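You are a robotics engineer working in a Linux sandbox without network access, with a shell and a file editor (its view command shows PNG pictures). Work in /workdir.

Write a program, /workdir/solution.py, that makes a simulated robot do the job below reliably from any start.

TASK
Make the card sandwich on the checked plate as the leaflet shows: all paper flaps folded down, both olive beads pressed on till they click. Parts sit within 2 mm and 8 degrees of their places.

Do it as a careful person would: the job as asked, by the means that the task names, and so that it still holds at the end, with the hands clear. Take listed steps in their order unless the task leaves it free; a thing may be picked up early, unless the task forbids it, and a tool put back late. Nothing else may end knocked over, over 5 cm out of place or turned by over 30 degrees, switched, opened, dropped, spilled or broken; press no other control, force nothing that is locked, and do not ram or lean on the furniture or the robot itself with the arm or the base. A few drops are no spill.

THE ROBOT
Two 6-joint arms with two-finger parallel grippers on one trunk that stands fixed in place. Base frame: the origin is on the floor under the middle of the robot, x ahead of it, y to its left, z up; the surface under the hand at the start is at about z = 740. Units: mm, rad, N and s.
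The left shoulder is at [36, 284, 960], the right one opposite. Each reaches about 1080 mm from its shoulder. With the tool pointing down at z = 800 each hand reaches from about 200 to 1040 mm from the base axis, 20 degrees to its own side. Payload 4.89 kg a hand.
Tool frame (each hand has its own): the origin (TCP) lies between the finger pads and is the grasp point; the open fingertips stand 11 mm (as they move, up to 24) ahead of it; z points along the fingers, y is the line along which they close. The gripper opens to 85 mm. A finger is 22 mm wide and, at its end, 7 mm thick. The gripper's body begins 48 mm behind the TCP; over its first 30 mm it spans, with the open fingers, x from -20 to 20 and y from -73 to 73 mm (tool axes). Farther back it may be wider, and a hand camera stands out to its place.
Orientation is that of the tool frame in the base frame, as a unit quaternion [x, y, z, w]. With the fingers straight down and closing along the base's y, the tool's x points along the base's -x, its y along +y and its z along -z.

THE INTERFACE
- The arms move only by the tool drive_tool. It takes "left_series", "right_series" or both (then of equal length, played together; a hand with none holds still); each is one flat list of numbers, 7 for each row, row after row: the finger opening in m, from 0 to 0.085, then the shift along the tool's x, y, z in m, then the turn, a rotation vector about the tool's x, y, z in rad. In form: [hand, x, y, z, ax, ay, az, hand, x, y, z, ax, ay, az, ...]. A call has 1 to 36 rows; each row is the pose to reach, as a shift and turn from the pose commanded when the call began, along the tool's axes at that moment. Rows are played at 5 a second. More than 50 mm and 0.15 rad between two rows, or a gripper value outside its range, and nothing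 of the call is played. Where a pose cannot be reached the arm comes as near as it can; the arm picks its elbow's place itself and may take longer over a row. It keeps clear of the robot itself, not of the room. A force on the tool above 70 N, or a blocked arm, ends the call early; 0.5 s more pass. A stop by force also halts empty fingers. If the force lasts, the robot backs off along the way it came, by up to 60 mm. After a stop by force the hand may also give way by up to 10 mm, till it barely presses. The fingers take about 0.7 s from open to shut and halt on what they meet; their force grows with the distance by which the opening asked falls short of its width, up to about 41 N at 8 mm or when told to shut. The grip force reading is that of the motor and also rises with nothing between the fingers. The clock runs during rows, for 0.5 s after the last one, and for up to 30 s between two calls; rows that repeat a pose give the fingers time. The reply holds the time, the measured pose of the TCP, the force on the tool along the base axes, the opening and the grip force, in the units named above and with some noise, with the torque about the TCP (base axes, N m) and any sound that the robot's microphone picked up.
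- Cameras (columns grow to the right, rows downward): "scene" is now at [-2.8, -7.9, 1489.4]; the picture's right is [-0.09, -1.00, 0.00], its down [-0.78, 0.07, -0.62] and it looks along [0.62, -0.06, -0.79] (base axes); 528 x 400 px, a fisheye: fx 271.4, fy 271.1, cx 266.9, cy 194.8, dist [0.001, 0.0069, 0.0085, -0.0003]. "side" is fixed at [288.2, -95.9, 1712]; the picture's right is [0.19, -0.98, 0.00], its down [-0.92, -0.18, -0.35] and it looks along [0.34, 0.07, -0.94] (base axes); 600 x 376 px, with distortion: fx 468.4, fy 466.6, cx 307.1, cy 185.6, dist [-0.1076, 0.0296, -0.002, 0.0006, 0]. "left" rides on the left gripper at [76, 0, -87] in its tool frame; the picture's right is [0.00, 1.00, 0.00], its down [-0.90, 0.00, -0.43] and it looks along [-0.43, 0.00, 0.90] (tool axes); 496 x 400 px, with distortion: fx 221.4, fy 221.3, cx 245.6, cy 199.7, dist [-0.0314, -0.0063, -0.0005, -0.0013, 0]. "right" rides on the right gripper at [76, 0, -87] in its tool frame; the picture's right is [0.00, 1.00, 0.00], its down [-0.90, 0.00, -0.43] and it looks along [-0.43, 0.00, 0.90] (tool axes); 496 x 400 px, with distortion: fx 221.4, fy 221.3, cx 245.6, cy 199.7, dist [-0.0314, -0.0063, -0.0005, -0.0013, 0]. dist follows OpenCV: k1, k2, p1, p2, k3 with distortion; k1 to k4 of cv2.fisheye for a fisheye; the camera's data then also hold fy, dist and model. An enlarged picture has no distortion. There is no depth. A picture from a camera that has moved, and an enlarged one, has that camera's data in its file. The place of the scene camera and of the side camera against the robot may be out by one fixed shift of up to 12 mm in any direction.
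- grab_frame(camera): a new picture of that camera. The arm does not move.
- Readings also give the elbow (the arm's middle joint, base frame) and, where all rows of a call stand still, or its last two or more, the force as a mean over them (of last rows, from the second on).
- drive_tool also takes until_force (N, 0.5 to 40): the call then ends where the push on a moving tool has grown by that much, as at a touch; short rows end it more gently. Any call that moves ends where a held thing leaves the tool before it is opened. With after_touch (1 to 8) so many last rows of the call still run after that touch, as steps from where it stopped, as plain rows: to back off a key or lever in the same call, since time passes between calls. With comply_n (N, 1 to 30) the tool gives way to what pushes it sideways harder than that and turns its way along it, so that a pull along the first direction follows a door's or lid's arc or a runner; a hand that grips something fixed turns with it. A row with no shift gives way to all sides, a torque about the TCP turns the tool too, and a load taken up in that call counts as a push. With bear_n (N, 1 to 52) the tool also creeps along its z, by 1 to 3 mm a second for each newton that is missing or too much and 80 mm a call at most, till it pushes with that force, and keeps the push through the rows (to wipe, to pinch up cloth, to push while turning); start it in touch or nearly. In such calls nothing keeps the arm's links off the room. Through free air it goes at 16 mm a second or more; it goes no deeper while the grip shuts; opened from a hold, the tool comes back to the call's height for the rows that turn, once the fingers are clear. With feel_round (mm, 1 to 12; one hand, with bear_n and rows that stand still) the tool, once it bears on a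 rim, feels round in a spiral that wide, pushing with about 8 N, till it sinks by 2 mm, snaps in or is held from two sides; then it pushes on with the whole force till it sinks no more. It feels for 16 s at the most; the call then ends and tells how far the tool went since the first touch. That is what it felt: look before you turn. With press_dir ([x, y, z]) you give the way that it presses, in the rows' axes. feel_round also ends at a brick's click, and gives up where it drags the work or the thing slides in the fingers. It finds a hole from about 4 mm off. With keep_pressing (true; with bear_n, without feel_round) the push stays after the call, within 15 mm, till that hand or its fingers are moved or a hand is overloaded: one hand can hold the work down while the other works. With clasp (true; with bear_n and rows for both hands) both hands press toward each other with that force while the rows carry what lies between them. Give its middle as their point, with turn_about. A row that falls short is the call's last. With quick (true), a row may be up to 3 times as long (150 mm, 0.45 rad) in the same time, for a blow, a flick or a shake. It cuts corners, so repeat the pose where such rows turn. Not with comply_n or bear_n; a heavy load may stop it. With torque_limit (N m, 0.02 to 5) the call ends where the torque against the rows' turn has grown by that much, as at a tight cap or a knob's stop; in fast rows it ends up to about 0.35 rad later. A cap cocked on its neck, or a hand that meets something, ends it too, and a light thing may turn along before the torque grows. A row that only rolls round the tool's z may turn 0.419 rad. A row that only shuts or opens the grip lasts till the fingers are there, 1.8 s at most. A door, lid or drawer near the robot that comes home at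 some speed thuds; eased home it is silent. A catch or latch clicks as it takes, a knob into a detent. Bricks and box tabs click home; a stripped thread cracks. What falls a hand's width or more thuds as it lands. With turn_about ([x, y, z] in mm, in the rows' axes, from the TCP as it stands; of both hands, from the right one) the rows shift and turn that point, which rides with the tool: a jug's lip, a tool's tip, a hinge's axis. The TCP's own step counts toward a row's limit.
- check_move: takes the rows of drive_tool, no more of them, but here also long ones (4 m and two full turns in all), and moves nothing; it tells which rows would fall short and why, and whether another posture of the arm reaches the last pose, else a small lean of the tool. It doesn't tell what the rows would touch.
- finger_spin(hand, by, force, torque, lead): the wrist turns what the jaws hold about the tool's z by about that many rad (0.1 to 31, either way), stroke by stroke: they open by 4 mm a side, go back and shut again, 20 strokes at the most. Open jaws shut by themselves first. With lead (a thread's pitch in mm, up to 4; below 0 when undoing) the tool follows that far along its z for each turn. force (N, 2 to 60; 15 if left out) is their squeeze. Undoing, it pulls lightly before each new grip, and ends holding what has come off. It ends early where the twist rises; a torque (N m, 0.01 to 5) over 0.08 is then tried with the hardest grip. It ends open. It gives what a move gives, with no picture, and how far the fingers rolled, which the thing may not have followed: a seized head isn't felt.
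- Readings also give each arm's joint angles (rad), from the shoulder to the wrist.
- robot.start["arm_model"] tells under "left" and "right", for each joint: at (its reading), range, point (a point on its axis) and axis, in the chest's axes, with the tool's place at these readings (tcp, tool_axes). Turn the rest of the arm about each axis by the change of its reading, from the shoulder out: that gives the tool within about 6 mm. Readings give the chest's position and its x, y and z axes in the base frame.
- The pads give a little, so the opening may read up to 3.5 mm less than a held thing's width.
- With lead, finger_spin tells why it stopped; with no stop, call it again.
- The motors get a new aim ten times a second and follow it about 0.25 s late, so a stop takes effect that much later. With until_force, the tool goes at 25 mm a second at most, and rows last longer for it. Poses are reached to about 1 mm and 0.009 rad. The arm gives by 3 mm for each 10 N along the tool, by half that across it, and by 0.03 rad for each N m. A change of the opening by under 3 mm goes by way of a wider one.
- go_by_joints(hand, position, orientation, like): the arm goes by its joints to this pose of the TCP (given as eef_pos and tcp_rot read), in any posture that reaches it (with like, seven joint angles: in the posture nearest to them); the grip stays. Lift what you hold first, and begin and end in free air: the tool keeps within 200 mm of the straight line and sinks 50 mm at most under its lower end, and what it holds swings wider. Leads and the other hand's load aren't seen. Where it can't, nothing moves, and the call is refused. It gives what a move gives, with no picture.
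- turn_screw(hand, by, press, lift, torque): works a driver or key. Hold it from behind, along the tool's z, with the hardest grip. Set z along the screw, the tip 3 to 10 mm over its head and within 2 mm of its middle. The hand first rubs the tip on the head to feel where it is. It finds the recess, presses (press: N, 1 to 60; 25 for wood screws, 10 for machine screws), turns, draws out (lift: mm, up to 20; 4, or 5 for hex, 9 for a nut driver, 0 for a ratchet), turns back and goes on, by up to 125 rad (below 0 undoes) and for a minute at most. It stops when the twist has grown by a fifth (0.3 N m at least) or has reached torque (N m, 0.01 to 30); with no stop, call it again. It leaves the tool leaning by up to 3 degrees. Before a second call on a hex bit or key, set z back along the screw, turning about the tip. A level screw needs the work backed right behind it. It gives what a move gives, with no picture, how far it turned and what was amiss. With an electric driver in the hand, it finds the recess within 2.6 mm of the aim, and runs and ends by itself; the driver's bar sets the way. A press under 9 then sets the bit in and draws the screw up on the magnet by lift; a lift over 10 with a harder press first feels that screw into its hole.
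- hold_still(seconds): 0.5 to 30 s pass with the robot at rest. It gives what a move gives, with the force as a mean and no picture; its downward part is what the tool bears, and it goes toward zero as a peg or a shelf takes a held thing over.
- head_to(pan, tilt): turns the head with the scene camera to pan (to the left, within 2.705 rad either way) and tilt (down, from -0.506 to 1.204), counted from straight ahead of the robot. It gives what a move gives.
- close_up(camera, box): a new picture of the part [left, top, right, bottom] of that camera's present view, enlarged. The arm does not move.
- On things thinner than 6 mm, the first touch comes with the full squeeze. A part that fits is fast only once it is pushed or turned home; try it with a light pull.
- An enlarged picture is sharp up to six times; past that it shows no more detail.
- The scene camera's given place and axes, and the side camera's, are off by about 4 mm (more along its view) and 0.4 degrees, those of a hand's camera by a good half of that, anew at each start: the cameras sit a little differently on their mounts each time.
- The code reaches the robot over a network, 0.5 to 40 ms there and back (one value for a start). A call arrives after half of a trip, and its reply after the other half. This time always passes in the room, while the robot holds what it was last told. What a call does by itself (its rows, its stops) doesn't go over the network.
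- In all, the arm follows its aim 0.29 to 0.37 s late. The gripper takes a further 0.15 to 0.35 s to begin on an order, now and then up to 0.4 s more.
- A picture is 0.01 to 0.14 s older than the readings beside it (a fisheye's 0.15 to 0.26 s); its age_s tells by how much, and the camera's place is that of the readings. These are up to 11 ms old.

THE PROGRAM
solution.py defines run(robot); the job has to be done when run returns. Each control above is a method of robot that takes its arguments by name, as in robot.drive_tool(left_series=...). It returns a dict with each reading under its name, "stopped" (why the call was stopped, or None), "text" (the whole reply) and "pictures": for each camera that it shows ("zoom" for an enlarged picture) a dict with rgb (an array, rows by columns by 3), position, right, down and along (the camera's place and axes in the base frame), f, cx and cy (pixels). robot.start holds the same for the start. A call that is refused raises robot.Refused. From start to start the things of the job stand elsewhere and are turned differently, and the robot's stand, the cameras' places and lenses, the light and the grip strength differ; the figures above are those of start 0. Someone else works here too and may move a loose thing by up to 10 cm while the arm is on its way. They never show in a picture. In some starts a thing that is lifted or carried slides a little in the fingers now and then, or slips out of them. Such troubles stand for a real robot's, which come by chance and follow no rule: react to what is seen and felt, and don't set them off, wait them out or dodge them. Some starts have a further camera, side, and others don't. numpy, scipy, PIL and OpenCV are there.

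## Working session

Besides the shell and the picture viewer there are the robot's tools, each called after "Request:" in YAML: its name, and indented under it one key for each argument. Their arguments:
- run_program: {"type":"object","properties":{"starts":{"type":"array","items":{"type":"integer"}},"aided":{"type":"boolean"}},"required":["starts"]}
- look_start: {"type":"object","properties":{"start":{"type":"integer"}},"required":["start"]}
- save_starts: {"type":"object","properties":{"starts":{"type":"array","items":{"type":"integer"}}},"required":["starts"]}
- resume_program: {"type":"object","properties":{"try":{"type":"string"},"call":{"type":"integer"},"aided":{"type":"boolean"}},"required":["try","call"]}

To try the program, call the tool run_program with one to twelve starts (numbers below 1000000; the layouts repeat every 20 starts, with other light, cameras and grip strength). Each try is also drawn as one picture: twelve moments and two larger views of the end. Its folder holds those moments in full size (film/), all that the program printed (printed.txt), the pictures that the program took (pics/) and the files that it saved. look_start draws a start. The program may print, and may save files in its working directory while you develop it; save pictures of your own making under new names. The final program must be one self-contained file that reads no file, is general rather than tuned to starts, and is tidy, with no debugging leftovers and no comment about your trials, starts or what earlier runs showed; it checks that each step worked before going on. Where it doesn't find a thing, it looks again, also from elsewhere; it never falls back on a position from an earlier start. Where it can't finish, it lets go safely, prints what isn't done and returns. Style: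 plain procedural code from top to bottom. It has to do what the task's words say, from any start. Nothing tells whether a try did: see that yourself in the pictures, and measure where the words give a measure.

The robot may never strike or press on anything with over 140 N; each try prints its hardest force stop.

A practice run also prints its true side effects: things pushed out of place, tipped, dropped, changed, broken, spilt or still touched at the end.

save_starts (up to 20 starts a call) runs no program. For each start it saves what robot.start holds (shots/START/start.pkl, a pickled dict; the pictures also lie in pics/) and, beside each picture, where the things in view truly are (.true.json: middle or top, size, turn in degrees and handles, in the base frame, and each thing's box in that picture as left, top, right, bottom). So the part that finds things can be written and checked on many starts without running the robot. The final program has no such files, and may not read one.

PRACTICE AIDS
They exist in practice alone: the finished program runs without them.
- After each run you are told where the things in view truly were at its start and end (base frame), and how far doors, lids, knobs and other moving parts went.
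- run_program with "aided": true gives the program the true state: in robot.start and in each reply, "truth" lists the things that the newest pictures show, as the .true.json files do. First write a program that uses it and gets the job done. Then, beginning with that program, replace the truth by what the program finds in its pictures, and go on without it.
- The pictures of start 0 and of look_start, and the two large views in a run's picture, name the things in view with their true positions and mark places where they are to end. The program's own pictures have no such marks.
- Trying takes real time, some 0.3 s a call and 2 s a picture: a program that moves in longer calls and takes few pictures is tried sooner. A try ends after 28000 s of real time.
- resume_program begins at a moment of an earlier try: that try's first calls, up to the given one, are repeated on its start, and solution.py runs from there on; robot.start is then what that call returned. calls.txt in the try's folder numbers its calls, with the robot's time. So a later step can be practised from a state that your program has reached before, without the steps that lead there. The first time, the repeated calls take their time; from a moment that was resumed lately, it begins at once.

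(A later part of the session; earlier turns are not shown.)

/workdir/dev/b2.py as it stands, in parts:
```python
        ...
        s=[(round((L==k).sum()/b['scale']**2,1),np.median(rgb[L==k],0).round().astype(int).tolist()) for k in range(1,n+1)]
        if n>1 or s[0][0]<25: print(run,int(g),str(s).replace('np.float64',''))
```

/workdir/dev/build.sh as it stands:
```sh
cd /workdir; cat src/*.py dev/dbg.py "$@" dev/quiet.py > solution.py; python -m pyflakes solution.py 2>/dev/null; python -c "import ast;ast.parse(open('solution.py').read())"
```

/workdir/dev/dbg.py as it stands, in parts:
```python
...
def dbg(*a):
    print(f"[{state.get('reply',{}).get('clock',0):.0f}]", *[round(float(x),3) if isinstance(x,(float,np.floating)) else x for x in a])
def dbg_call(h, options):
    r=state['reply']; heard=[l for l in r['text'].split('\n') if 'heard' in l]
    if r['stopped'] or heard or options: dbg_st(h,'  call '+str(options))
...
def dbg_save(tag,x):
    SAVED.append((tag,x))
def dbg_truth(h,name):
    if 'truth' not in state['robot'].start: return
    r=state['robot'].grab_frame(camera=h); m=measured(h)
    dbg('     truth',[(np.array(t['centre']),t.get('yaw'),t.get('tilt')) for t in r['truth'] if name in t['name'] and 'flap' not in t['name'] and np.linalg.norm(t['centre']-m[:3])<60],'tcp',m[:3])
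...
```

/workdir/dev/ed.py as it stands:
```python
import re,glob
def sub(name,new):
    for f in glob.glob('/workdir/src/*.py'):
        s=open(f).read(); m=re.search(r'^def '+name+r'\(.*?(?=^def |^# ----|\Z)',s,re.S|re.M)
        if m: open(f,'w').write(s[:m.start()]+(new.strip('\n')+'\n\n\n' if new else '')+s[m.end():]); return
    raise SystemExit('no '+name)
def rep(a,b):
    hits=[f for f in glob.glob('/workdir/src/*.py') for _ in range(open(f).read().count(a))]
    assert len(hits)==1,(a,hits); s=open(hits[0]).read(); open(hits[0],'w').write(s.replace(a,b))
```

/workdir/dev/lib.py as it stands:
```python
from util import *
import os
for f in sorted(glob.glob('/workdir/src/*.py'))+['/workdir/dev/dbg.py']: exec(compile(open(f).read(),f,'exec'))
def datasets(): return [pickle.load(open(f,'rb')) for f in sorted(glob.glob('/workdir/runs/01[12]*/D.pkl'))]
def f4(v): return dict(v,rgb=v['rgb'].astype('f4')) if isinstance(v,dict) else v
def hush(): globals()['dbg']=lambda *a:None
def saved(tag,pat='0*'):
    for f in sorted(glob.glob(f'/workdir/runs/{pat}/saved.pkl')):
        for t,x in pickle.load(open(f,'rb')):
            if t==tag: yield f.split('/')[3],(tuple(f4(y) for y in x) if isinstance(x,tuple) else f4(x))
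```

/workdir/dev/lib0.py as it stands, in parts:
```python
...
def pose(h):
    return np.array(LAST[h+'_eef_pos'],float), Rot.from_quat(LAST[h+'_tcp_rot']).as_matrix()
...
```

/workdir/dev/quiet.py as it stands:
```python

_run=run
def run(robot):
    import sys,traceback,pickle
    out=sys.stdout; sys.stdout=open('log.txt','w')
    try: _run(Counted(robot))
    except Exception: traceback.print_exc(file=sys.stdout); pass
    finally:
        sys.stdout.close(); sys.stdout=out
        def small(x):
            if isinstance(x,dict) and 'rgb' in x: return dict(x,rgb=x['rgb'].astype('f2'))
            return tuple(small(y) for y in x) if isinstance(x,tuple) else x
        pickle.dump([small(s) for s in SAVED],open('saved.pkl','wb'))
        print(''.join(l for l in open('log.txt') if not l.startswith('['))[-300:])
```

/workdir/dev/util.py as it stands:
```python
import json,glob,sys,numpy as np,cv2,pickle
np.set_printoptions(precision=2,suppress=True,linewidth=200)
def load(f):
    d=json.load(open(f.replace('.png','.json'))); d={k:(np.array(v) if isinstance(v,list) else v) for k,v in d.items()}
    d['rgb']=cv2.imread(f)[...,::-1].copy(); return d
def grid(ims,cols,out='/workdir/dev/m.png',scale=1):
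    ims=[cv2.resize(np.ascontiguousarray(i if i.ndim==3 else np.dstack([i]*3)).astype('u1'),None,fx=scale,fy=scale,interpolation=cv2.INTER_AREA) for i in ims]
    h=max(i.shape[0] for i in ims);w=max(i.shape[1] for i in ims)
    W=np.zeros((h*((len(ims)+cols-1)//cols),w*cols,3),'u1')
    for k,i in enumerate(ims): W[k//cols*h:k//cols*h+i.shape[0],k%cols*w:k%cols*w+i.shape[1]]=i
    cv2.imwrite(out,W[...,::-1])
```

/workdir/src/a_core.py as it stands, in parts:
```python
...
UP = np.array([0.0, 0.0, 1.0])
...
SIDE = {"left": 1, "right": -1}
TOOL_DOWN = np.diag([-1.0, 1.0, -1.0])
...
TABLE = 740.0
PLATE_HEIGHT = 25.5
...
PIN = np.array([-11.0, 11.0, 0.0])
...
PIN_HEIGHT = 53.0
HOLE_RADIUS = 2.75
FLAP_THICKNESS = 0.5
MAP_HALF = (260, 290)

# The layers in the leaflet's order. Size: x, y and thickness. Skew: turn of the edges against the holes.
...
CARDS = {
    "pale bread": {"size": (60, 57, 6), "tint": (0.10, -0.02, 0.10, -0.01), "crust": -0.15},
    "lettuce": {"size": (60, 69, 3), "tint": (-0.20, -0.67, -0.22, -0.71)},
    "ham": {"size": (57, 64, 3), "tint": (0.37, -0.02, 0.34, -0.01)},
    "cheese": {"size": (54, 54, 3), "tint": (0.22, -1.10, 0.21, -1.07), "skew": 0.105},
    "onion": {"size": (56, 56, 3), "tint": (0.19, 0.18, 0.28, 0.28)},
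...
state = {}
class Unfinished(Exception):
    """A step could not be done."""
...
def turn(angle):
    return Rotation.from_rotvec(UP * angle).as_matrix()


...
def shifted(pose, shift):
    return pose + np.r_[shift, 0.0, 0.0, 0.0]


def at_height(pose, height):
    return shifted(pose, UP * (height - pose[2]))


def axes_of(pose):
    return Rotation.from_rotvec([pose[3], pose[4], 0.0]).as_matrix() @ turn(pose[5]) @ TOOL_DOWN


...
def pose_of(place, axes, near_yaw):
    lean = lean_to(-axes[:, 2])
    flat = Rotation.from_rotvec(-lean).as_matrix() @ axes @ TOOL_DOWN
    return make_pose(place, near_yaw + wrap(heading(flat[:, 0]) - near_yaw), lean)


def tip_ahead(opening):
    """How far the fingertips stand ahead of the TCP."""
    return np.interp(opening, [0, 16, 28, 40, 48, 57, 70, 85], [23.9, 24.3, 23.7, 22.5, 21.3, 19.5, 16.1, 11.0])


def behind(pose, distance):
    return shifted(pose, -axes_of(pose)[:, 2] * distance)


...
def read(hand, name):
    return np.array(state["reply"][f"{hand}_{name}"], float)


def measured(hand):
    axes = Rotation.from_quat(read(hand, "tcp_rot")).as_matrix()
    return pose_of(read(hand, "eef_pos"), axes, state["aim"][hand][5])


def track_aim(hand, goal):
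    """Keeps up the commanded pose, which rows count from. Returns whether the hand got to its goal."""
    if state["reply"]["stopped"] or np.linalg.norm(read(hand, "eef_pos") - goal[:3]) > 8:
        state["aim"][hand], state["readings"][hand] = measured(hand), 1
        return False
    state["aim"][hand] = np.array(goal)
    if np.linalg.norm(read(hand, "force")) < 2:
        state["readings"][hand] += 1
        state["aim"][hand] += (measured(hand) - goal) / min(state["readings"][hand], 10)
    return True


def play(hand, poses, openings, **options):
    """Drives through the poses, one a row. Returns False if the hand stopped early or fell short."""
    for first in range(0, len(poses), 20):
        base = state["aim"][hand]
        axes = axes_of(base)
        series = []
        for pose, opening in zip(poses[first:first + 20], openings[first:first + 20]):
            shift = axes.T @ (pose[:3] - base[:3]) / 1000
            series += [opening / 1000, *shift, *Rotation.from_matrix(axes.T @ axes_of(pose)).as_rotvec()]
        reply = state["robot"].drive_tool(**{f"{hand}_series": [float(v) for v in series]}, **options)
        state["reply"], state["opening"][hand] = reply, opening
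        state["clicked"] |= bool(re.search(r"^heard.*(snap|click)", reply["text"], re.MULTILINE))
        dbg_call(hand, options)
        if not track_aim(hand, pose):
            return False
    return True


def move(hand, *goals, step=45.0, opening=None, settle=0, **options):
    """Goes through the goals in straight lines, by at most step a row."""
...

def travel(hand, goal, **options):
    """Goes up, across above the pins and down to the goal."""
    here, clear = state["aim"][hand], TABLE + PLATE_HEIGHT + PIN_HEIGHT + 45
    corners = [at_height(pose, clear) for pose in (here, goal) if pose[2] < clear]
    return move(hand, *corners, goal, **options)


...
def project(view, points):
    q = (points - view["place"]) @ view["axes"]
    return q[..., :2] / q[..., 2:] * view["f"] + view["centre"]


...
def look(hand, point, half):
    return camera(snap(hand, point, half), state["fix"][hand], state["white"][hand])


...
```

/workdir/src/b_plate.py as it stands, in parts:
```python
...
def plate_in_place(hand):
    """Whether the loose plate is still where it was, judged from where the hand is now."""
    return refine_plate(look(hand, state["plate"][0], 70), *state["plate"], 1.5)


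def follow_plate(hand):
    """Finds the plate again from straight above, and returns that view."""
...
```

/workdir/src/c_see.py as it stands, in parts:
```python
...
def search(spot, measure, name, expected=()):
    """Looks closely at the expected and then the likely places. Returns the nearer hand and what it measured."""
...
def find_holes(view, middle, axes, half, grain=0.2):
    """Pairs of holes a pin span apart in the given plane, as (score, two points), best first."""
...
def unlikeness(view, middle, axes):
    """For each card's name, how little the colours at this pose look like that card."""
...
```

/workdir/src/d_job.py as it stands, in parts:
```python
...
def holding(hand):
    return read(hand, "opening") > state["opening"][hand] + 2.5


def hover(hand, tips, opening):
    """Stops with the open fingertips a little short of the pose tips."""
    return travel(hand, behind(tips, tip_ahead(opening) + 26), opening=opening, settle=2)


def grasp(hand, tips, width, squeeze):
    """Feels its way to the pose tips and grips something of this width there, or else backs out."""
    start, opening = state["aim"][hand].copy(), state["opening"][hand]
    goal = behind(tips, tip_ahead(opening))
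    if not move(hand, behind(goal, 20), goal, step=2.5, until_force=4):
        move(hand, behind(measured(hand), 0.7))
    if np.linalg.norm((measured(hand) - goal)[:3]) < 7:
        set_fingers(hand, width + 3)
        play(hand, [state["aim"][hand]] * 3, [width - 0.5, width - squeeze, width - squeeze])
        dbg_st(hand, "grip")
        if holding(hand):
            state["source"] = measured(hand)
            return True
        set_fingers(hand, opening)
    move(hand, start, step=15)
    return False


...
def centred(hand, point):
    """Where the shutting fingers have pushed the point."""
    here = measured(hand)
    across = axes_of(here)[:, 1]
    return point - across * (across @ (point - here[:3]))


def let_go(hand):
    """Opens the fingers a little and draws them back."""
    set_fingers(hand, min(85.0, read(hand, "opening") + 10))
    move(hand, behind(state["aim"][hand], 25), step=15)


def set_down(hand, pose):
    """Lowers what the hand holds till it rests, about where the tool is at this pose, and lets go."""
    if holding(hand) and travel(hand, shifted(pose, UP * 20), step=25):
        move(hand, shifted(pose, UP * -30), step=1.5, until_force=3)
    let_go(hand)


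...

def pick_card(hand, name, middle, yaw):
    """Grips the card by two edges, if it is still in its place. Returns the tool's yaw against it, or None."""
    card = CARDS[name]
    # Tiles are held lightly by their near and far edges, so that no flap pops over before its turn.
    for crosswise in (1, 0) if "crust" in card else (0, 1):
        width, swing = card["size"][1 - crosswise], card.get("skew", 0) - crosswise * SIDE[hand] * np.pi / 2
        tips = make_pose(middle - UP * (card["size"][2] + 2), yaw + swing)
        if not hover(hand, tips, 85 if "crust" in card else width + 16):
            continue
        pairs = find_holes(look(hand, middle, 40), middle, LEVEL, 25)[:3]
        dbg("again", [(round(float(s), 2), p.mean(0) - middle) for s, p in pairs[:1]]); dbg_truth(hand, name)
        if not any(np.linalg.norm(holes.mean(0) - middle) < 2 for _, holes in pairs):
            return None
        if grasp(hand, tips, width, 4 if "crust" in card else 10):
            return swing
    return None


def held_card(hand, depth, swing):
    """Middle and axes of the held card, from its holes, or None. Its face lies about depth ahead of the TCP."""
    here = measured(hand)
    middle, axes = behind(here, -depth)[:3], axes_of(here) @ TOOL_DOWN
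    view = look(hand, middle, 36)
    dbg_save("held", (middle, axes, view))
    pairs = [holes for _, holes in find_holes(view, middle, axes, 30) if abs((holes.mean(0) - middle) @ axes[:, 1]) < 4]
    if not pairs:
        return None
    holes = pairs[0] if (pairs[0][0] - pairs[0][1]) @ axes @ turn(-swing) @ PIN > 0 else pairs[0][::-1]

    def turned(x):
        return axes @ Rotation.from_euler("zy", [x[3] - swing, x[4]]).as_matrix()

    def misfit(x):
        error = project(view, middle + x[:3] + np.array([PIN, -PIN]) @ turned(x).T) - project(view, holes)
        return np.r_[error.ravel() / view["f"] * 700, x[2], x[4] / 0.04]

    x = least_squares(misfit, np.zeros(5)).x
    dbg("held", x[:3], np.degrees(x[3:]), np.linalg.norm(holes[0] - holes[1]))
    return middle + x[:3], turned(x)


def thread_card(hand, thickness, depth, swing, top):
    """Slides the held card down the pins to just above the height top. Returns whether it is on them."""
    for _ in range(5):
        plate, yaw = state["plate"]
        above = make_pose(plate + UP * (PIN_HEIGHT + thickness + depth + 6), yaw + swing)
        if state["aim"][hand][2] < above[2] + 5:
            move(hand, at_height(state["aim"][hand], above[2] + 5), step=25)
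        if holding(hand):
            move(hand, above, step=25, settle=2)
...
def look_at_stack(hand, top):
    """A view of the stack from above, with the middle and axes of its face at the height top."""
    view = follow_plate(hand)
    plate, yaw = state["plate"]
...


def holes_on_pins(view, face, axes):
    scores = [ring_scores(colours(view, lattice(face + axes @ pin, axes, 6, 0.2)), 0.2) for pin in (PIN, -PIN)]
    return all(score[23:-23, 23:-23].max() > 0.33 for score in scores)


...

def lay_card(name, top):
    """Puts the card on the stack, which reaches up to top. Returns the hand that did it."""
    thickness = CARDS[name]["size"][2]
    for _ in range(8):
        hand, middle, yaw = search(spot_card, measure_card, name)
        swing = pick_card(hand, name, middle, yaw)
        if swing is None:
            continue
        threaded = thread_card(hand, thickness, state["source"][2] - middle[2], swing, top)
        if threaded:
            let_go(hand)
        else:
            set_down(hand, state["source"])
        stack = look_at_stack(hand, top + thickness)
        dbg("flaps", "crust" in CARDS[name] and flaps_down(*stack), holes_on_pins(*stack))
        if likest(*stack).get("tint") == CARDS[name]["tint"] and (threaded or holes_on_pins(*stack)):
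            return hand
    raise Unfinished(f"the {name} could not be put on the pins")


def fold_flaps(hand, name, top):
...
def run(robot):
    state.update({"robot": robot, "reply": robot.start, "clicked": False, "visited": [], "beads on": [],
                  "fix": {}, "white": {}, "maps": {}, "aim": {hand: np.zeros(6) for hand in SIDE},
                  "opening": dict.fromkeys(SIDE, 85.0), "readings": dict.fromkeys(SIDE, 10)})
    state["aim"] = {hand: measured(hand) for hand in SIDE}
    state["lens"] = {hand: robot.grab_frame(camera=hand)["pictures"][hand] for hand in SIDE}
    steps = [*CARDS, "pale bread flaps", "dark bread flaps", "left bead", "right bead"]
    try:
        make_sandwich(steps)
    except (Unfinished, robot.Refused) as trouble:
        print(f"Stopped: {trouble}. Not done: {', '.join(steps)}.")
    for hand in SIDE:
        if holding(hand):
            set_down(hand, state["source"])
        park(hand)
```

```bash
cd /workdir/dev; cat > e.py <<'E'
from ed import *
rep('''FLAP_THICKNESS = 0.5
''','''FLAP_THICKNESS = 0.5
OVERHANG = 6.5
''')
sub('hover','''
def hover(hand, tips, opening):
    """Stops with the open fingertips a little short of the pose tips, feeling for things in the way."""
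    goal = behind(tips, tip_ahead(opening) + 30)
    return (travel(hand, at_height(goal, max(goal[2], CLEAR_HEIGHT)), opening=opening)
            and move(hand, goal, step=5, settle=1, until_force=8))
''')
sub('travel','''
def travel(hand, goal, **options):
    """Goes up, across above the pins and down to the goal."""
    corners = [at_height(pose, CLEAR_HEIGHT) for pose in (state["aim"][hand], goal) if pose[2] < CLEAR_HEIGHT]
    return move(hand, *corners, goal, **options)
''')
rep('''HOLE_RADIUS = 2.75
''','''CLEAR_HEIGHT = TABLE + PLATE_HEIGHT + PIN_HEIGHT + 45
HOLE_RADIUS = 2.75
''')
rep('''    if np.linalg.norm((measured(hand) - goal)[:3]) < 7:''','''    if np.linalg.norm((measured(hand) - goal)[:3]) < OVERHANG + 2.5:''')
sub('pick_card','''
def pick_card(hand, name, middle, axes):
    """Grips the card by two level edges, if it is still in its place. Returns how it sits in the hand, or None."""
    card = CARDS[name]
    # Tiles are held lightly by their near and far edges, so that no flap pops over before its turn.
    tile = "crust" in card
    for crosswise in sorted((0, 1), key=lambda way: abs(axes[2, 1 - way]) + 0.1 * (way != tile)):
        width, swing = card["size"][1 - crosswise], card.get("skew", 0) - crosswise * SIDE[hand] * np.pi / 2
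        tips = behind(pose_of(middle, axes @ turn(swing) @ TOOL_DOWN, swing), -card["size"][2] - OVERHANG)
        if not hover(hand, tips, 85 if tile else width + 16):
            continue
        pairs = find_holes(look(hand, middle, 40), middle, axes, 25)[:3]
        dbg("again", [(round(float(s), 2), p.mean(0) - middle) for s, p in pairs[:1]]); dbg_truth(hand, name)
        if not any(np.linalg.norm(holes.mean(0) - middle) < 2 for _, holes in pairs):
            return None
        if grasp(hand, tips, width, 4 if tile else 10):
            here = measured(hand)
            hold = (centred(hand, middle) - here[:3]) @ axes_of(here), axes_of(here).T @ axes
            hold = held_card(hand, hold, [1.0, 1.0, 0.7, 0.1, 0.02])
            if not hold:
                let_go(hand)
            return hold
    return None
''')
sub('held_card','''
def held_card(hand, hold, leeway):
    """Corrects the held card's middle and axes, in the tool frame, by where its holes show. None if they don't.

    The leeway tells how readily the card may have gone along the tool's x, y and z, and about its z and y.
    """
    here = measured(hand)
    tool = axes_of(here)
    middle = here[:3] + tool @ hold[0]
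    view = look(hand, middle, 36)
    dbg_save("held", (middle, tool @ hold[1], view))

    def slid(x):
        return hold[0] + x[:3], Rotation.from_euler("zy", x[3:]).as_matrix() @ hold[1]

    def misfit(x, holes):
        place, axes = slid(x)
        error = project(view, here[:3] + (place + [PIN, -PIN] @ axes.T) @ tool.T) - project(view, holes)
        return np.r_[error.ravel() / view["f"] * 1500, np.arcsinh(x / leeway)]

    pairs = [holes if (holes[0] - holes[1]) @ tool @ hold[1] @ PIN > 0 else holes[::-1]
             for _, holes in find_holes(view, middle, tool @ hold[1], 30)[:1]]
    fits = [least_squares(misfit, np.zeros(5), x_scale=leeway, args=[holes]).x for holes in pairs]
    dbg("held", hold[0], [(x[:3], np.degrees(x[3:])) for x in fits])
    return next((slid(x) for x in fits if all(abs(x) < [15, 3, 12, 0.2, 0.5])), None)
''')
sub('thread_card','''
def on_pin_tips(hand, hold, thickness):
    """The tool's pose at which the held card lies level on the pins' tips, its holes over them."""
    plate, yaw = state["plate"]
    tool = turn(yaw) @ hold[1].T
    return pose_of(plate + UP * (PIN_HEIGHT + thickness) - tool @ hold[0], tool, state["aim"][hand][5])


def thread_card(hand, hold, thickness, top):
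    """Slides the held card down the pins to just above the height top. Returns whether it is on them."""
    travel(hand, shifted(on_pin_tips(hand, hold, thickness), UP * 14), step=25, settle=2)
    for _ in range(5):
        hold = holding(hand) and held_card(hand, hold, [0.3, 0.3, 0.6, 0.004, 0.015])
        dbg_truth(hand, "")
        if not hold:
            return False
        if not plate_in_place(hand):
            follow_plate(hand)
            travel(hand, shifted(on_pin_tips(hand, hold, thickness), UP * 14), step=25, settle=2)
            continue
        touching = on_pin_tips(hand, hold, thickness)
        move(hand, shifted(touching, UP * 6), step=3, until_force=6)
        move(hand, shifted(touching, UP * 4), shifted(touching, UP * -8), step=1.5, until_force=4)
        sunk = touching[2] - measured(hand)[2]
        if sunk > 2.5:
            end = at_height(touching, top + 3 + max(hold[0][2] + thickness, tip_ahead(read(hand, "opening"))))
            for _ in range(4):
                if not holding(hand) or move(hand, end, step=3, until_force=10) or measured(hand)[2] < end[2] + 3:
                    break
            return measured(hand)[2] < touching[2] - 6
        hold = hold[0] - UP * sunk, hold[1]
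        move(hand, shifted(measured(hand), UP * 14), settle=2)
    return False
''')
sub('holes_on_pins','')
sub('lay_card','''
def lay_card(name, top):
    """Puts the card on the stack, which reaches up to top. Returns the hand that did it."""
    thickness, expected = CARDS[name]["size"][2], []
    for _ in range(10):
        hand, middle, axes = search(spot_card, measure_card, name, expected)
        hold, expected = pick_card(hand, name, middle, axes), [middle]
        if not hold:
            continue
        threaded = thread_card(hand, hold, thickness, top)
        if threaded:
            let_go(hand)
        else:
            set_down(hand, state["source"])
        cost = unlikeness(*look_at_stack(hand, top + thickness))[name]
        dbg("on stack", threaded, cost)
        if cost < (0.3 if threaded else 0.2):
            return hand
    raise Unfinished(f"the {name} could not be put on the pins")
''')
rep('''        dbg_call(hand, options)
''','''        dbg_call(hand, options); dbg_save("call", (hand, series[-7:], len(series) // 7, options, base.copy(), pose, measured(hand), reply["stopped"], read(hand, "force")))
''')
E
python e.py; sh build.sh
```

```text
(no output)
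```

Request:
run_program:
  starts: [36,24]

```text
start 36: the program ran to its end; ended at 583 s after 370 calls; force stops 0; side effects: none; picture: runs/023_start36/film.png
truly, at the start (base frame, mm): pale bread tile middle [657.0, 115.0, 767.0], turned -90.0 degrees; punched lettuce card middle [833.0, -265.0, 766.0], turned -86.0 degrees; punched ham card middle [833.0, 195.0, 766.0], turned -96.0 degrees; punched cheese card middle [833.0, -160.0, 766.0], turned -82.0 degrees; punched onion card middle [745.0, -265.0, 766.0], turned -93.0 degrees; dark bread tile middle [657.0, -185.0, 767.0], turned -90.0 degrees; punched bacon card middle [745.0, 90.0, 766.0], turned -86.0 degrees; punched tomato card middle [833.0, 90.0, 766.0], turned -96.0 degrees; punched egg card middle [745.0, 195.0, 766.0], turned -82.0 degrees; seeded bread tile middle [745.0, -160.0, 767.0], turned -90.0 degrees; olive bead middle [643.0, 227.0, 762.0], turned -179.0 degrees; olive bead middle [649.0, -334.0, 748.0], turned -163.0 degrees; dark bread tile near flap middle [624.0, -185.0, 775.0], turned to 60.0 degrees (shut 180.0, open 0.0); dark bread tile right flap middle [657.0, -216.0, 775.0], turned to 67.0 degrees (shut 180.0, open 0.0); dark bread tile left flap middle [657.0, -155.0, 775.0], turned to 70.0 degrees (shut 180.0, open 0.0); dark bread tile far flap middle [689.0, -185.0, 775.0], turned to 64.0 degrees (shut 180.0, open 0.0)
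truly, at the end (base frame, mm): pale bread tile middle [713.0, -35.0, 769.0], turned -90.0 degrees; punched lettuce card middle [713.0, -35.0, 774.0], turned -90.0 degrees; punched ham card middle [713.0, -35.0, 777.0], turned -90.0 degrees; punched cheese card middle [713.0, -35.0, 780.0], turned -89.0 degrees; punched onion card middle [713.0, -34.0, 783.0], turned -90.0 degrees; dark bread tile middle [713.0, -34.0, 788.0], turned -89.0 degrees; punched bacon card middle [713.0, -34.0, 793.0], turned -89.0 degrees; punched tomato card middle [713.0, -35.0, 796.0], turned -89.0 degrees; punched egg card middle [713.0, -34.0, 799.0], turned -89.0 degrees; seeded bread tile middle [713.0, -34.0, 804.0], turned -90.0 degrees; olive bead middle [702.0, -24.0, 819.0], turned -151.0 degrees; olive bead middle [724.0, -45.0, 819.0], turned -67.0 degrees; blue napkin middle [744.0, -508.0, 764.0], its own corners [[799.0, -451.0, 779.0], [735.0, -461.0, 753.0], [692.0, -610.0, 773.0], [822.0, -535.0, 754.0]], 25% lying open; yellow napkin middle [831.0, 440.0, 763.0], its own corners [[783.0, 455.0, 740.0], [753.0, 406.0, 792.0], [930.0, 419.0, 768.0], [871.0, 405.0, 740.0]], 20% lying open
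truly, parts that move: dark bread tile near flap turns from 180 (shut) to 0 (open) degrees: 60 at the start, 60 to 180 on the way, 180 at the end; dark bread tile right flap turns from 180 (shut) to 0 (open) degrees: 67 at the start, 66.9 to 180 on the way, 180 at the end; dark bread tile left flap turns from 180 (shut) to 0 (open) degrees: 70 at the start, 69.8 to 180 on the way, 180 at the end; dark bread tile far flap turns from 180 (shut) to 0 (open) degrees: 64 at the start, 64 to 180 on the way, 180 at the end; pale bread tile right flap turns from 180 (shut) to 0 (open) degrees: 67 at the start, 67 to 180 on the way, 180 at the end; pale bread tile near flap turns from 180 (shut) to 0 (open) degrees: 60 at the start, 60 to 180 on the way, 180 at the end; pale bread tile far flap turns from 180 (shut) to 0 (open) degrees: 64 at the start, 64 to 180 on the way, 180 at the end; pale bread tile left flap turns from 180 (shut) to 0 (open) degrees: 70 at the start, 69.9 to 180 on the way, 180 at the end

start 24: the program ran to its end; ended at 516 s after 343 calls; force stops 0; side effects: none; picture: runs/023_start24/film.png
truly, at the start (base frame, mm): pale bread tile middle [557.0, 15.0, 767.0], turned -90.0 degrees; punched lettuce card middle [733.0, -365.0, 766.0], turned -86.0 degrees; punched ham card middle [733.0, 95.0, 766.0], turned -96.0 degrees; punched cheese card middle [733.0, -260.0, 766.0], turned -82.0 degrees; punched onion card middle [645.0, -365.0, 766.0], turned -93.0 degrees; dark bread tile middle [557.0, -285.0, 767.0], turned -90.0 degrees; punched bacon card middle [645.0, -10.0, 766.0], turned -86.0 degrees; punched tomato card middle [733.0, -10.0, 766.0], turned -96.0 degrees; punched egg card middle [645.0, 95.0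, 766.0], turned -82.0 degrees; seeded bread tile middle [645.0, -260.0, 767.0], turned -90.0 degrees; olive bead middle [535.0, -43.0, 762.0], turned 54.0 degrees; olive bead middle [506.0, -203.0, 750.0], turned -106.0 degrees; blue napkin middle [644.0, -607.0, 764.0], its own corners [[699.0, -551.0, 779.0], [635.0, -561.0, 753.0], [592.0, -710.0, 773.0], [722.0, -635.0, 754.0]], 25% lying open; pale bread tile left flap middle [557.0, 46.0, 775.0], turned to 70.0 degrees (shut 180.0, open 0.0); dark bread tile right flap middle [557.0, -316.0, 775.0], turned to 67.0 degrees (shut 180.0, open 0.0); pale bread tile far flap middle [589.0, 15.0, 775.0], turned to 64.0 degrees (shut 180.0, open 0.0)
truly, at the end (base frame, mm): pale bread tile middle [613.0, -136.0, 769.0], turned -89.0 degrees; punched lettuce card middle [613.0, -136.0, 774.0], turned -89.0 degrees; punched ham card middle [613.0, -136.0, 777.0], turned -89.0 degrees; punched cheese card middle [613.0, -136.0, 780.0], turned -89.0 degrees; punched onion card middle [612.0, -136.0, 783.0], turned -89.0 degrees; dark bread tile middle [612.0, -136.0, 788.0], turned -89.0 degrees; punched bacon card middle [612.0, -136.0, 793.0], turned -89.0 degrees; punched tomato card middle [613.0, -136.0, 796.0], turned -90.0 degrees; punched egg card middle [613.0, -136.0, 799.0], turned -90.0 degrees; seeded bread tile middle [613.0, -136.0, 804.0], turned -90.0 degrees; olive bead middle [624.0, -147.0, 819.0], turned 10.0 degrees; olive bead middle [602.0, -125.0, 819.0], turned -152.0 degrees; blue napkin middle [644.0, -607.0, 764.0], its own corners [[699.0, -551.0, 779.0], [635.0, -561.0, 753.0], [592.0, -710.0, 773.0], [722.0, -635.0, 754.0]], 25% lying open; dark bread tile right flap middle [613.0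, -159.0, 791.0], turned to 180.0 degrees (shut 180.0, open 0.0); yellow napkin middle [730.0, 341.0, 763.0], its own corners [[683.0, 355.0, 740.0], [653.0, 306.0, 792.0], [830.0, 319.0, 768.0], [771.0, 305.0, 740.0]], 20% lying open; dark bread tile near flap middle [587.0, -136.0, 791.0], turned to 180.0 degrees (shut 180.0, open 0.0)
truly, parts that move: pale bread tile left flap turns from 180 (shut) to 0 (open) degrees: 70 at the start, 69.9 to 180 on the way, 180 at the end; dark bread tile right flap turns from 180 (shut) to 0 (open) degrees: 67 at the start, 66.9 to 180 on the way, 180 at the end; pale bread tile far flap turns from 180 (shut) to 0 (open) degrees: 64 at the start, 64 to 180 on the way, 180 at the end; dark bread tile far flap turns from 180 (shut) to 0 (open) degrees: 64 at the start, 64 to 180 on the way, 180 at the end; dark bread tile near flap turns from 180 (shut) to 0 (open) degrees: 60 at the start, 60 to 180 on the way, 180 at the end; dark bread tile left flap turns from 180 (shut) to 0 (open) degrees: 70 at the start, 69.8 to 180 on the way, 180 at the end; pale bread tile right flap turns from 180 (shut) to 0 (open) degrees: 67 at the start, 67 to 180 on the way, 180 at the end; pale bread tile near flap turns from 180 (shut) to 0 (open) degrees: 60 at the start, 60 to 180 on the way, 180 at the end
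```

```bash
cd /workdir; cat > dev/sum2.py <<'E'
import sys,re,glob
for f in sorted(glob.glob(f'/workdir/runs/{sys.argv[1]}*/log.txt')):
    print('##',f.split('/')[3]); out=''
    for l in open(f):
        l=re.sub(r'^\[\d+\] +','',l.strip()); l=re.sub(r'array|np.float\d+|[(),]','',l); l=re.sub(r' +',' ',l).replace('[ ','[')
        if l.startswith('====='): out+='\n'+l[6:]+':'
        elif l.startswith('held'): out+=' H'+l[l.index('] ')+2:].replace('[[','[').replace(']]',']').replace('] [','|')
        elif 'stopped' in l: out+=' STOP'+re.search(r'(\d*)\}',l).group(1)+'@'+re.search(r'tip ([\d.]+)',l).group(1)
        elif l.startswith('track 2.5'): out+=' P'+l[10:l.index(']')-3]+']'
        elif l.startswith('on stack') and 'True' not in l: out+=' '+l
        elif 'heard' in l: out+=' '+l[l.index('heard'):]
    print(out.strip())
E
python dev/sum2.py 023
```

```text
## 023_start24
pale bread: H[-0.17 -0.31 -0.18|0.03 -0.19] H[0.06 -0.12 0.07|-0.02 -0.05] P[0.09 -0.15 ] P[0.39 -0.07 ]
lettuce: H[0.06 -0.07 0.15|-0.15 0.23] H[0.05 -0.05 0.32|0. 0.17] STOP4@807.6 P[0.07 -0.22 ]
ham: H[-0.26 0.11 -0.36|0.07 -0.4 ] H[0.06 -0.64 0.52|-0.06 -0.2 ] STOP4@804.0 P[-0.92 0.28 ]
cheese: H[-0.15 0.01 -0.56|0.62 -0.55] H[-0.11 0.33 -0. |0. 0.43] P[-0.1 0.01 ]
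onion: H[0.02 0. -0.69|0.34 -2.37] H[0.19 0.1 0. |0.06 -0.33] P[-0.36 0.32 ]
dark bread: H[-0.05 0.29 0.07|0.18 0.15] H[0.15 0.08 0.08|-0.01 -0.56] P[-0.28 -0.08 ] P[0.07 0.15 ]
bacon: H[-0.23 -0.07 -0.45|0.52 -0.54] H[0.11 -0.14 0.26|0.03 0.02] P[-0.34 0.03 ]
tomato: H[-0.09 -0.31 -0.25|-0.26 -0.4 ] H[0.17 -0.37 0.33|0.09 0.19] P[0.19 -0.1 ]
egg: H[0.08 -0.14 0.35|-0.43 0.56] H[0.31 -0.24 0.37|0.09 0.03] P[0.68 -0.41 ]
seeded bread: H[0.32 0.19 -0.29|0.39 -0.92] H[0.07 0.06 0.04|0.02 -0.15] P[0.66 0.32 ]
bead left: heard: snap'] heard: snap']
bead right: heard: snap'] heard: snap']
## 023_start36
pale bread: H[0.38 0.4 -0.18|0.33 -0.67] H[0.12 -0.01 0.28|-0.02 -0.02] P[-0.45 0.42 ] P[-0.31 0.23 ]
lettuce: H[-0.46 -0.19 -0.04|0.23 0.2 ] H[0.16 0.19 0.19|0.04 -0.08] P[-0.09 -0.47 ]
ham: H[-0.1 0.34 -0.06|0.57 -0.02] H[0.05 -0.2 4.37|-0.13 -0.75] STOP4@811.1 P[-0.86 0.83 ]
cheese: H[-0.07 -0.08 -0.06|-0.16 -0.05] H[-0.09 -0.04 0.28|-0.11 0.04] STOP4@808.5 P[-0.66 -0.24 ]
onion: H[-0.42 -0.18 -0.09|0.5 0.07] H[0.15 0.13 0.05|0.09 0.07] STOP4@804.5 P[-0.48 -0.33 ]
dark bread: H[-0.52 0.06 -0.29|-0.53 -0.16] H[0.02 -0.34 0.02|0.05 -0.33] P[-0.09 -0.34 ] P[0.04 -0.27 ]
bacon: H[-0.11 0.2 0.07|0.46 0.21] H[-0.04 -0.05 0.24|-0.05 0.21] P[-0.38 0.29 ]
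tomato: H[-0.01 -0.19 -0.26|-0.25 -0.47] H[0.14 0.37 1.32|-0.1 -6.39] STOP4@807.6 P[-0.28 0.31 ]
egg: H[0.41 0.38 0.11|-0.11 -0.03] H[-0.04 -0.36 0.18|0.01 0.41] P[-0.03 0.48 ]
seeded bread: H[-0.43 0.06 0.28|-0.12 1.12] H[0.2 0.23 0.56|-0.07 -0.7 ] STOP4@806.8 P[0.12 -0.13 ]
bead left: heard: snap'] heard: snap']
bead right: STOP3@743.5 heard: snap'] heard: snap']
```

```bash
cd /workdir/dev; cat > a1.py <<'E'
from lib import *
R=Rotation
segs={}
for run,c in saved('call','023*'):
    L=segs.setdefault((run,c[0]),[[None]])
    if c[7]: L.append([c])
    else: L[-1].append(c)
stats={}
for key,L in segs.items():
    for seg in L:
        if len(seg)<8: continue
        cs=seg[1:]; p0=cs[0][4][:3]; A0=axes_of(cs[0][4])
        def chain(x):
            p=p0+x[:3]; A=R.from_rotvec(x[3:]).as_matrix()@A0; out=[]
            for c in cs:
                p=p+A@np.array(c[1][1:4])*1000; A=A@R.from_rotvec(c[1][4:7]).as_matrix()
                out.append(np.r_[c[6][:3]-p,R.from_matrix(axes_of(c[6])@A.T).as_rotvec()*300])
            return np.array(out)
        f=least_squares(lambda x:chain(x).ravel(),np.zeros(6),x_scale=[1,1,1,.003,.003,.003],loss='soft_l1')
        E=chain(f.x); G=np.array([c[6][:3]-c[5][:3] for c in cs])
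        print(key,len(cs),'start off',f.x[:3],f.x[3:]*1000,'res',E.std(0),'goalerr',np.sqrt((G**2).mean(0)))
        for i,(c,e) in enumerate(zip(cs,E)):
            if np.linalg.norm(c[8])>2: continue
            d=np.linalg.norm(c[1][1:4])*1000
            stats.setdefault(('uf' if c[3] else 'plain', 0 if d<1 else 1 if d<15 else 2 if d<60 else 3),[]).append(np.r_[e[:3],e[:3]-E[i-1][:3]])
for k,v in sorted(stats.items()): print(k,len(v),np.mean(v,0)[:3],np.std(v,0))
E
python a1.py
```

```text
Traceback (most recent call last):
  File "/workdir/dev/a1.py", line 4, in <module>
    for run,c in saved('call','023*'):
                 ~~~~~^^^^^^^^^^^^^^^
  File "/workdir/dev/lib.py", line 10, in saved
    if t==tag: yield f.split('/')[3],(tuple(f4(y) for y in x) if isinstance(x,tuple) else f4(x))
                                      ~~~~~^^^^^^^^^^^^^^^^^^
  File "/workdir/dev/lib.py", line 10, in <genexpr>
    if t==tag: yield f.split('/')[3],(tuple(f4(y) for y in x) if isinstance(x,tuple) else f4(x))
                                            ~~^^^
  File "/workdir/dev/lib.py", line 5, in f4
    def f4(v): return dict(v,rgb=v['rgb'].astype('f4')) if isinstance(v,dict) else v
                                 ~^^^^^^^
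KeyError: 'rgb'
```

```bash
cd /workdir/dev; sed -i "s/if isinstance(v,dict) else v/if isinstance(v,dict) and 'rgb' in v else v/" lib.py; python a1.py
```

```text
('023_start24', 'left') 43 start off [-0.27 -0.41 -0.51] [-0.02  0.47  0.19] res [1.71 0.72 1.2  0.74 0.62 0.76] goalerr [1.27 0.69 1.21]
('023_start24', 'left') 66 start off [-0.07 -0.1   0.34] [ 1.14  5.29 -0.02] res [0.79 0.8  0.72 0.97 0.55 0.77] goalerr [0.75 0.85 0.8 ]
('023_start24', 'right') 18 start off [-0.67 -0.12 -0.15] [ 0.65 -0.67 -0.44] res [0.81 0.56 0.46 0.88 0.71 0.69] goalerr [0.92 0.58 0.46]
('023_start24', 'right') 91 start off [ 2.3   0.89 -0.98] [-6.15 -1.87 -6.92] res [0.91 0.73 0.94 0.91 0.76 0.83] goalerr [0.89 0.78 0.94]
('023_start36', 'left') 43 start off [ 0.1  -0.01 -0.17] [-1.34  0.74  0.  ] res [1.31 1.04 1.19 0.85 0.64 0.77] goalerr [1.34 1.14 1.29]
('023_start36', 'left') 28 start off [ 0.09  3.92 -4.41] [5.81 6.32 1.42] res [1.19 1.64 2.15 0.95 0.74 0.78] goalerr [1.56 1.17 1.85]
('023_start36', 'left') 37 start off [-1.38 -0.53  0.67] [-0.95  2.27 -2.32] res [1.47 0.6  0.86 0.53 0.82 1.14] goalerr [1.11 0.58 0.97]
('023_start36', 'right') 33 start off [0.06 0.58 0.29] [ 0.16 -0.31  1.83] res [1.5  1.64 1.03 0.7  0.68 0.57] goalerr [1.46 1.51 1.1 ]
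('023_start36', 'right') 13 start off [-0.09 -0.02  0.65] [ 3.45 -0.67  0.42] res [0.93 0.97 0.77 0.82 0.34 0.41] goalerr [0.98 1.12 0.89]
('023_start36', 'right') 39 start off [0.55 0.6  0.17] [-2.42 -2.98  2.61] res [0.72 0.8  1.17 0.85 0.62 0.88] goalerr [0.77 0.83 1.2 ]
('023_start36', 'right') 15 start off [-0.49 -0.18  1.04] [ 4.81  2.8  -0.55] res [1.41 0.9  0.94 0.96 0.47 0.94] goalerr [1.48 0.95 1.08]
('023_start36', 'right') 27 start off [-0.59 -0.24 -0.25] [-3.94 -1.38  3.16] res [0.72 0.68 0.85 0.41 0.79 0.88] goalerr [0.74 0.71 0.92]
('plain', 0) 58 [-0.19  0.    0.05] [0.87 0.78 0.77 0.26 0.24 0.38]
('plain', 1) 32 [ 0.01  0.2  -0.14] [0.95 0.63 0.44 0.64 0.51 0.54]
('plain', 2) 46 [ 0.17 -0.26 -0.05] [0.82 0.61 1.08 0.67 0.8  1.28]
('plain', 3) 186 [-0.08 -0.03  0.02] [1.47 1.21 1.15 1.57 1.48 1.66]
('uf', 0) 2 [-0.11 -0.47  0.2 ] [0.22 0.43 0.06 0.12 0.08 0.1 ]
('uf', 1) 41 [-0.05  0.07 -0.07] [1.01 0.55 0.48 0.76 0.44 0.62]
('uf', 2) 47 [ 0.07 -0.05  0.1 ] [0.84 0.83 0.86 0.74 1.05 0.91]
('uf', 3) 23 [-0.19  0.13 -0.09] [0.9  0.8  0.62 1.06 1.12 1.19]
```

```bash
cd /workdir/dev; cat >> a1.py <<'E'
print()
cs=segs[('023_start24','left')][0][1:]; p0=cs[0][4][:3]; A0=axes_of(cs[0][4]); E=chain(np.zeros(6))
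for c,e in zip(cs,E): print(c[5][:3].round().astype(int),round(np.degrees(c[5][5])),c[2],'u' if c[3] else ' ',e[:3].round(1),(e[3:]/.3).round().astype(int))
E
python a1.py | tail -43
```

```text
[ 450  420 1000] 0 8   [ 0.1 -1.6  0.1] [-4 -2  0]
[ 499 -136  959] 0 15   [-1.  2. -1.] [2 1 0]
[ 610 -105  896] -80 14   [-0.1 -0.2 -0. ] [-2  1  3]
[568 -94 871] -40 10   [-0.2  0.3 -1. ] [-4 -2  1]
[ 600 -155  896] 52 16   [-0.7 -0.3  0.3] [ 0 -2  0]
[ 627 -133  888] 0 11   [ 0.1 -0.6 -0.9] [3 1 0]
[ 585   55 1115] 0 9   [-0.7 -1.  -1.1] [4 0 0]
[ 450  420 1000] 0 11   [-0.1 -1.8 -2.2] [ 2 -2  0]
[537 -41 880] 0 13   [ 1.  -0.1 -1.2] [4 0 0]
[537  69 880] 0 5   [-0.1  0.5 -0.9] [1 0 0]
[557  15 864] -90 12   [ 0.1 -0.2 -0.2] [4 5 1]
[557  15 797] -90 15 u [0.7 0.1 0.2] [2 4 6]
[557  15 767] -90 14 u [-0.5 -0.2 -0.5] [3 5 6]
[557  15 774] -90 6   [ 0.6  0.  -1. ] [ 3 -1 -1]
[557  15 774] -90 3   [ 0.6  0.  -0.9] [ 3 -4 -1]
[ 615 -135  843] -90 14   [ 0.6 -0.1 -0.8] [-2  0 -1]
[ 615 -135  835] -90 3 u [ 0.4 -0.2 -0.6] [-3  0  0]
[ 615 -135  821] -90 11 u [ 0.7 -0.3 -0.3] [-3  0 -1]
[ 615 -135  787] -90 12 u [-0.1  0.1  0.3] [-4  0 -1]
[ 615 -135  787] -90 4   [-0.   0.1  0.2] [-4  0 -1]
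[ 615 -135  812] -90 2   [-0.2  0.2  0.5] [-4  0 -1]
[ 685 -135  865] 0 16   [ 0.1 -0.6 -0. ] [3 4 4]
[ 615 -135  864] 0 2   [ 0.3 -0.  -0.1] [ 0 -1  2]
[ 615 -135  844] 0 5 u [ 0.4 -0.1  0.2] [2 3 2]
[ 615 -135  787] 0 6   [-0.  -0.2  0.2] [0 1 3]
[ 615 -135  799] 0 11   [ 1.  -0.2 -0.4] [0 1 3]
[ 615 -135  791] 0 5   [ 0.1 -0.1  3.8] [0 1 3]
[ 615 -135  864] -90 14   [-0.  -0.4 -0.6] [3 1 0]
[ 615 -135  844] -90 5 u [-0.6 -0.3 -0.2] [3 1 1]
[ 615 -135  787] -90 6   [-0.5 -0.5  0.2] [3 1 1]
[ 615 -135  798] -90 10   [ 0.4 -0.6 -0.1] [0 1 1]
[ 615 -135  790] -90 4   [ 0.4 -0.6  4. ] [1 1 1]
[ 685 -135  865] 0 17   [-0.7 -0.4 -0. ] [ 3 -5 -3]
[ 450  420 1000] 0 16   [-3.  -0.8 -0.8] [-1  0 -3]
[713  40 880] 0 13   [-5.  -1.8 -2.6] [ 3  2 -4]
[713 150 880] 0 5   [-3.7 -1.3 -0.3] [ 3  2 -4]
[733  95 864] -6 2   [-3.2 -1.9 -1.6] [-1  1 -2]
[733  95 799] -6 14 u [-3.6 -1.4 -1.7] [-1  1 -2]
[733  95 769] -6 13 u [-3.7 -0.4 -1.4] [-1  1 -3]
[733  95 773] -6 4   [-3.7 -1.5 -1.3] [-1  1 -3]
[732  95 773] -6 3   [-3.7 -1.5 -1.3] [-1  1 -3]
[ 612 -135  841] 0 18   [-4.2 -0.1 -1.5] [ 0  2 -7]
[ 613 -135  834] 0 3 u [-4.3 -1.1 -1.8] [ 0 -4 -2]
```

```bash
cd /workdir/dev; cat > a2.py <<'E'
from lib import *
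R=Rotation
seqs={}
for run,c in saved('call',sys.argv[1]): seqs.setdefault((run,c[0]),[]).append(c)
def sim(thr,floor,ofloor,n0=1):
    errs=[]
    for cs in seqs.values():
        p=cs[0][4][:3].copy(); A=axes_of(cs[0][4]); n=3
        for c in cs:
            p=p+A@np.array(c[1][1:4])*1000; A=A@R.from_rotvec(c[1][4:7]).as_matrix()
            m=c[6][:3]; M=axes_of(c[6]); e=m-p
            if c[7]: p=m.copy();A=M;n=n0; continue
            if c[3].get('until_force') in(4,5,6): errs.append(e[:2])
            if np.linalg.norm(c[8])<2:
                n=1 if np.linalg.norm(e)>thr else n+1
                p=p+e/min(n,floor); A=R.from_rotvec(R.from_matrix(M@A.T).as_rotvec()/min(n,ofloor)).as_matrix()@A
    d=np.linalg.norm(errs,axis=1); return np.sqrt((d**2).mean()).round(2),np.quantile(d,[.9,1]).round(2)
for thr in (8,3,2.5,2,1.5):
    print(thr,*[f'{fl}:{sim(thr,fl,max(fl,5))}'.replace('np.float64','').replace('array','') for fl in (1,2,3,5,10)])
E
python a2.py '023*'
```

```text
8 1:((0.94), ([1.42, 1.92])) 2:((0.81), ([1.17, 1.88])) 3:((0.81), ([1.1 , 2.03])) 5:((0.85), ([1.27, 2.05])) 10:((0.93), ([1.54, 2.07]))
3 1:((0.95), ([1.42, 1.93])) 2:((0.85), ([1.18, 1.89])) 3:((0.86), ([1.15, 1.98])) 5:((0.87), ([1.32, 1.98])) 10:((0.86), ([1.38, 1.98]))
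2.5 1:((0.95), ([1.42, 1.93])) 2:((0.88), ([1.37, 1.89])) 3:((0.91), ([1.38, 1.98])) 5:((0.93), ([1.39, 1.98])) 10:((0.94), ([1.39, 1.98]))
2 1:((0.95), ([1.42, 1.97])) 2:((0.95), ([1.48, 1.89])) 3:((0.96), ([1.47, 1.89])) 5:((0.97), ([1.47, 1.89])) 10:((0.99), ([1.47, 1.89]))
1.5 1:((0.95), ([1.42, 1.97])) 2:((0.98), ([1.49, 1.89])) 3:((0.99), ([1.54, 1.89])) 5:((1.0), ([1.54, 1.89])) 10:((1.0), ([1.54, 1.89]))
```

```bash
cd /workdir/dev; cat > a3.py <<'E'
from lib import *
seqs={}
for run,c in saved('call',sys.argv[1]): seqs.setdefault((run,c[0]),[]).append(c)
for cs in seqs.values():
    for a,b in zip(cs,cs[1:]):
        if a[7]: print((a[6]-a[5])[:2],(a[6]-a[5])[3:]*1000,'next',(b[6]-b[5])[:3],(b[6]-b[5])[3:]*1000)
E
python a3.py '023*'
```

```text
[-0.96 -0.04] [ 0.02 -4.32 -0.29] next [ 0.04 -0.24  0.25] [ 0.01  5.68 -0.29]
[-0.2  -0.79] [1.97 0.92 3.73] next [ 0.2   0.01 -0.16] [1.97 0.92 3.73]
[ 1.06 -0.49] [-1.96 -5.44  2.51] next [-0.94 -0.49  0.32] [6.   4.59 2.51]
[-0.48  0.17] [ 1.95 -1.49  1.54] next [-0.18 -0.43  1.59] [1.83 0.51 3.55]
[-0.99  0.82] [-1.96 -0.53  1.54] next [-0.29  0.12  0.45] [-1.96 -0.53  1.54]
[-0.4  0.2] [ 1.93  4.32 -3.17] next [-0.4   0.4  -0.01] [ 2.05 -5.66  2.83]
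[1.14 0.2 ] [-4.05 -2.69  1.33] next [-0.16  0.1   1.41] [7.88 5.41 1.33]
[0.27 0.63] [ 2.65  0.05 -5.54] next [-0.1  0.   0. ] [0. 0. 0.]
```

```bash
cd /workdir/dev; cat > e.py <<'E'
from ed import *
sub('track_aim','''
def track_aim(hand, goal):
    """Keeps up the commanded pose, which rows count from. Returns whether the hand got to its goal."""
    error = measured(hand) - goal
    reached = not state["reply"]["stopped"] and np.linalg.norm(error[:3]) < 8
    gain = np.repeat([0.4, 0.2], 3) * (np.linalg.norm(read(hand, "force")) < 2)
    if not reached:
        gain[:6 if abs(error[3:]).max() > 0.015 else 3] = 1
    state["aim"][hand] = goal + gain * error
    return reached
''')
rep(''', "readings": dict.fromkeys(SIDE, 10)''','')
rep('''; dbg_save("call", (hand, series[-7:], len(series) // 7, options, base.copy(), pose, measured(hand), reply["stopped"], read(hand, "force")))''','')
E
python e.py; cat > drop.py <<'E'

_thread=thread_card; _lay=lay_card; _fold=fold_flaps; DROP={'on':False,'lost':0}
def thread_card(hand,hold,thickness,top):
    if DROP['on']:
        DROP['on']=False
        rng=np.random.default_rng(int(abs(state['fix']['left'][0])*1e5+top*10))
        a=state['aim'][hand]; b=on_pin_tips(hand,hold,thickness); f=rng.uniform(0,1)**1.5
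        move(hand,at_height(a,CLEAR_HEIGHT),at_height(a+(b-a)*f,CLEAR_HEIGHT),step=25)
        o=state['opening'][hand]; play(hand,[state['aim'][hand]]*5,[o+16]*3+[o]*2)
        dbg('DROP',f,state['aim'][hand][:3])
    return _thread(hand,hold,thickness,top)
def lay_card(name,top):
    DROP['on']=True
    try: return _lay(name,top-DROP['lost'])
    except Unfinished as e:
        print('LOST',e); DROP['lost']+=CARDS[name]['size'][2]
def fold_flaps(hand,name,top):
    if hand: _fold(hand,name,top-DROP['lost'])
def put_bead(side): pass
E
sh build.sh dev/drop.py
```

```text
(no output)
```

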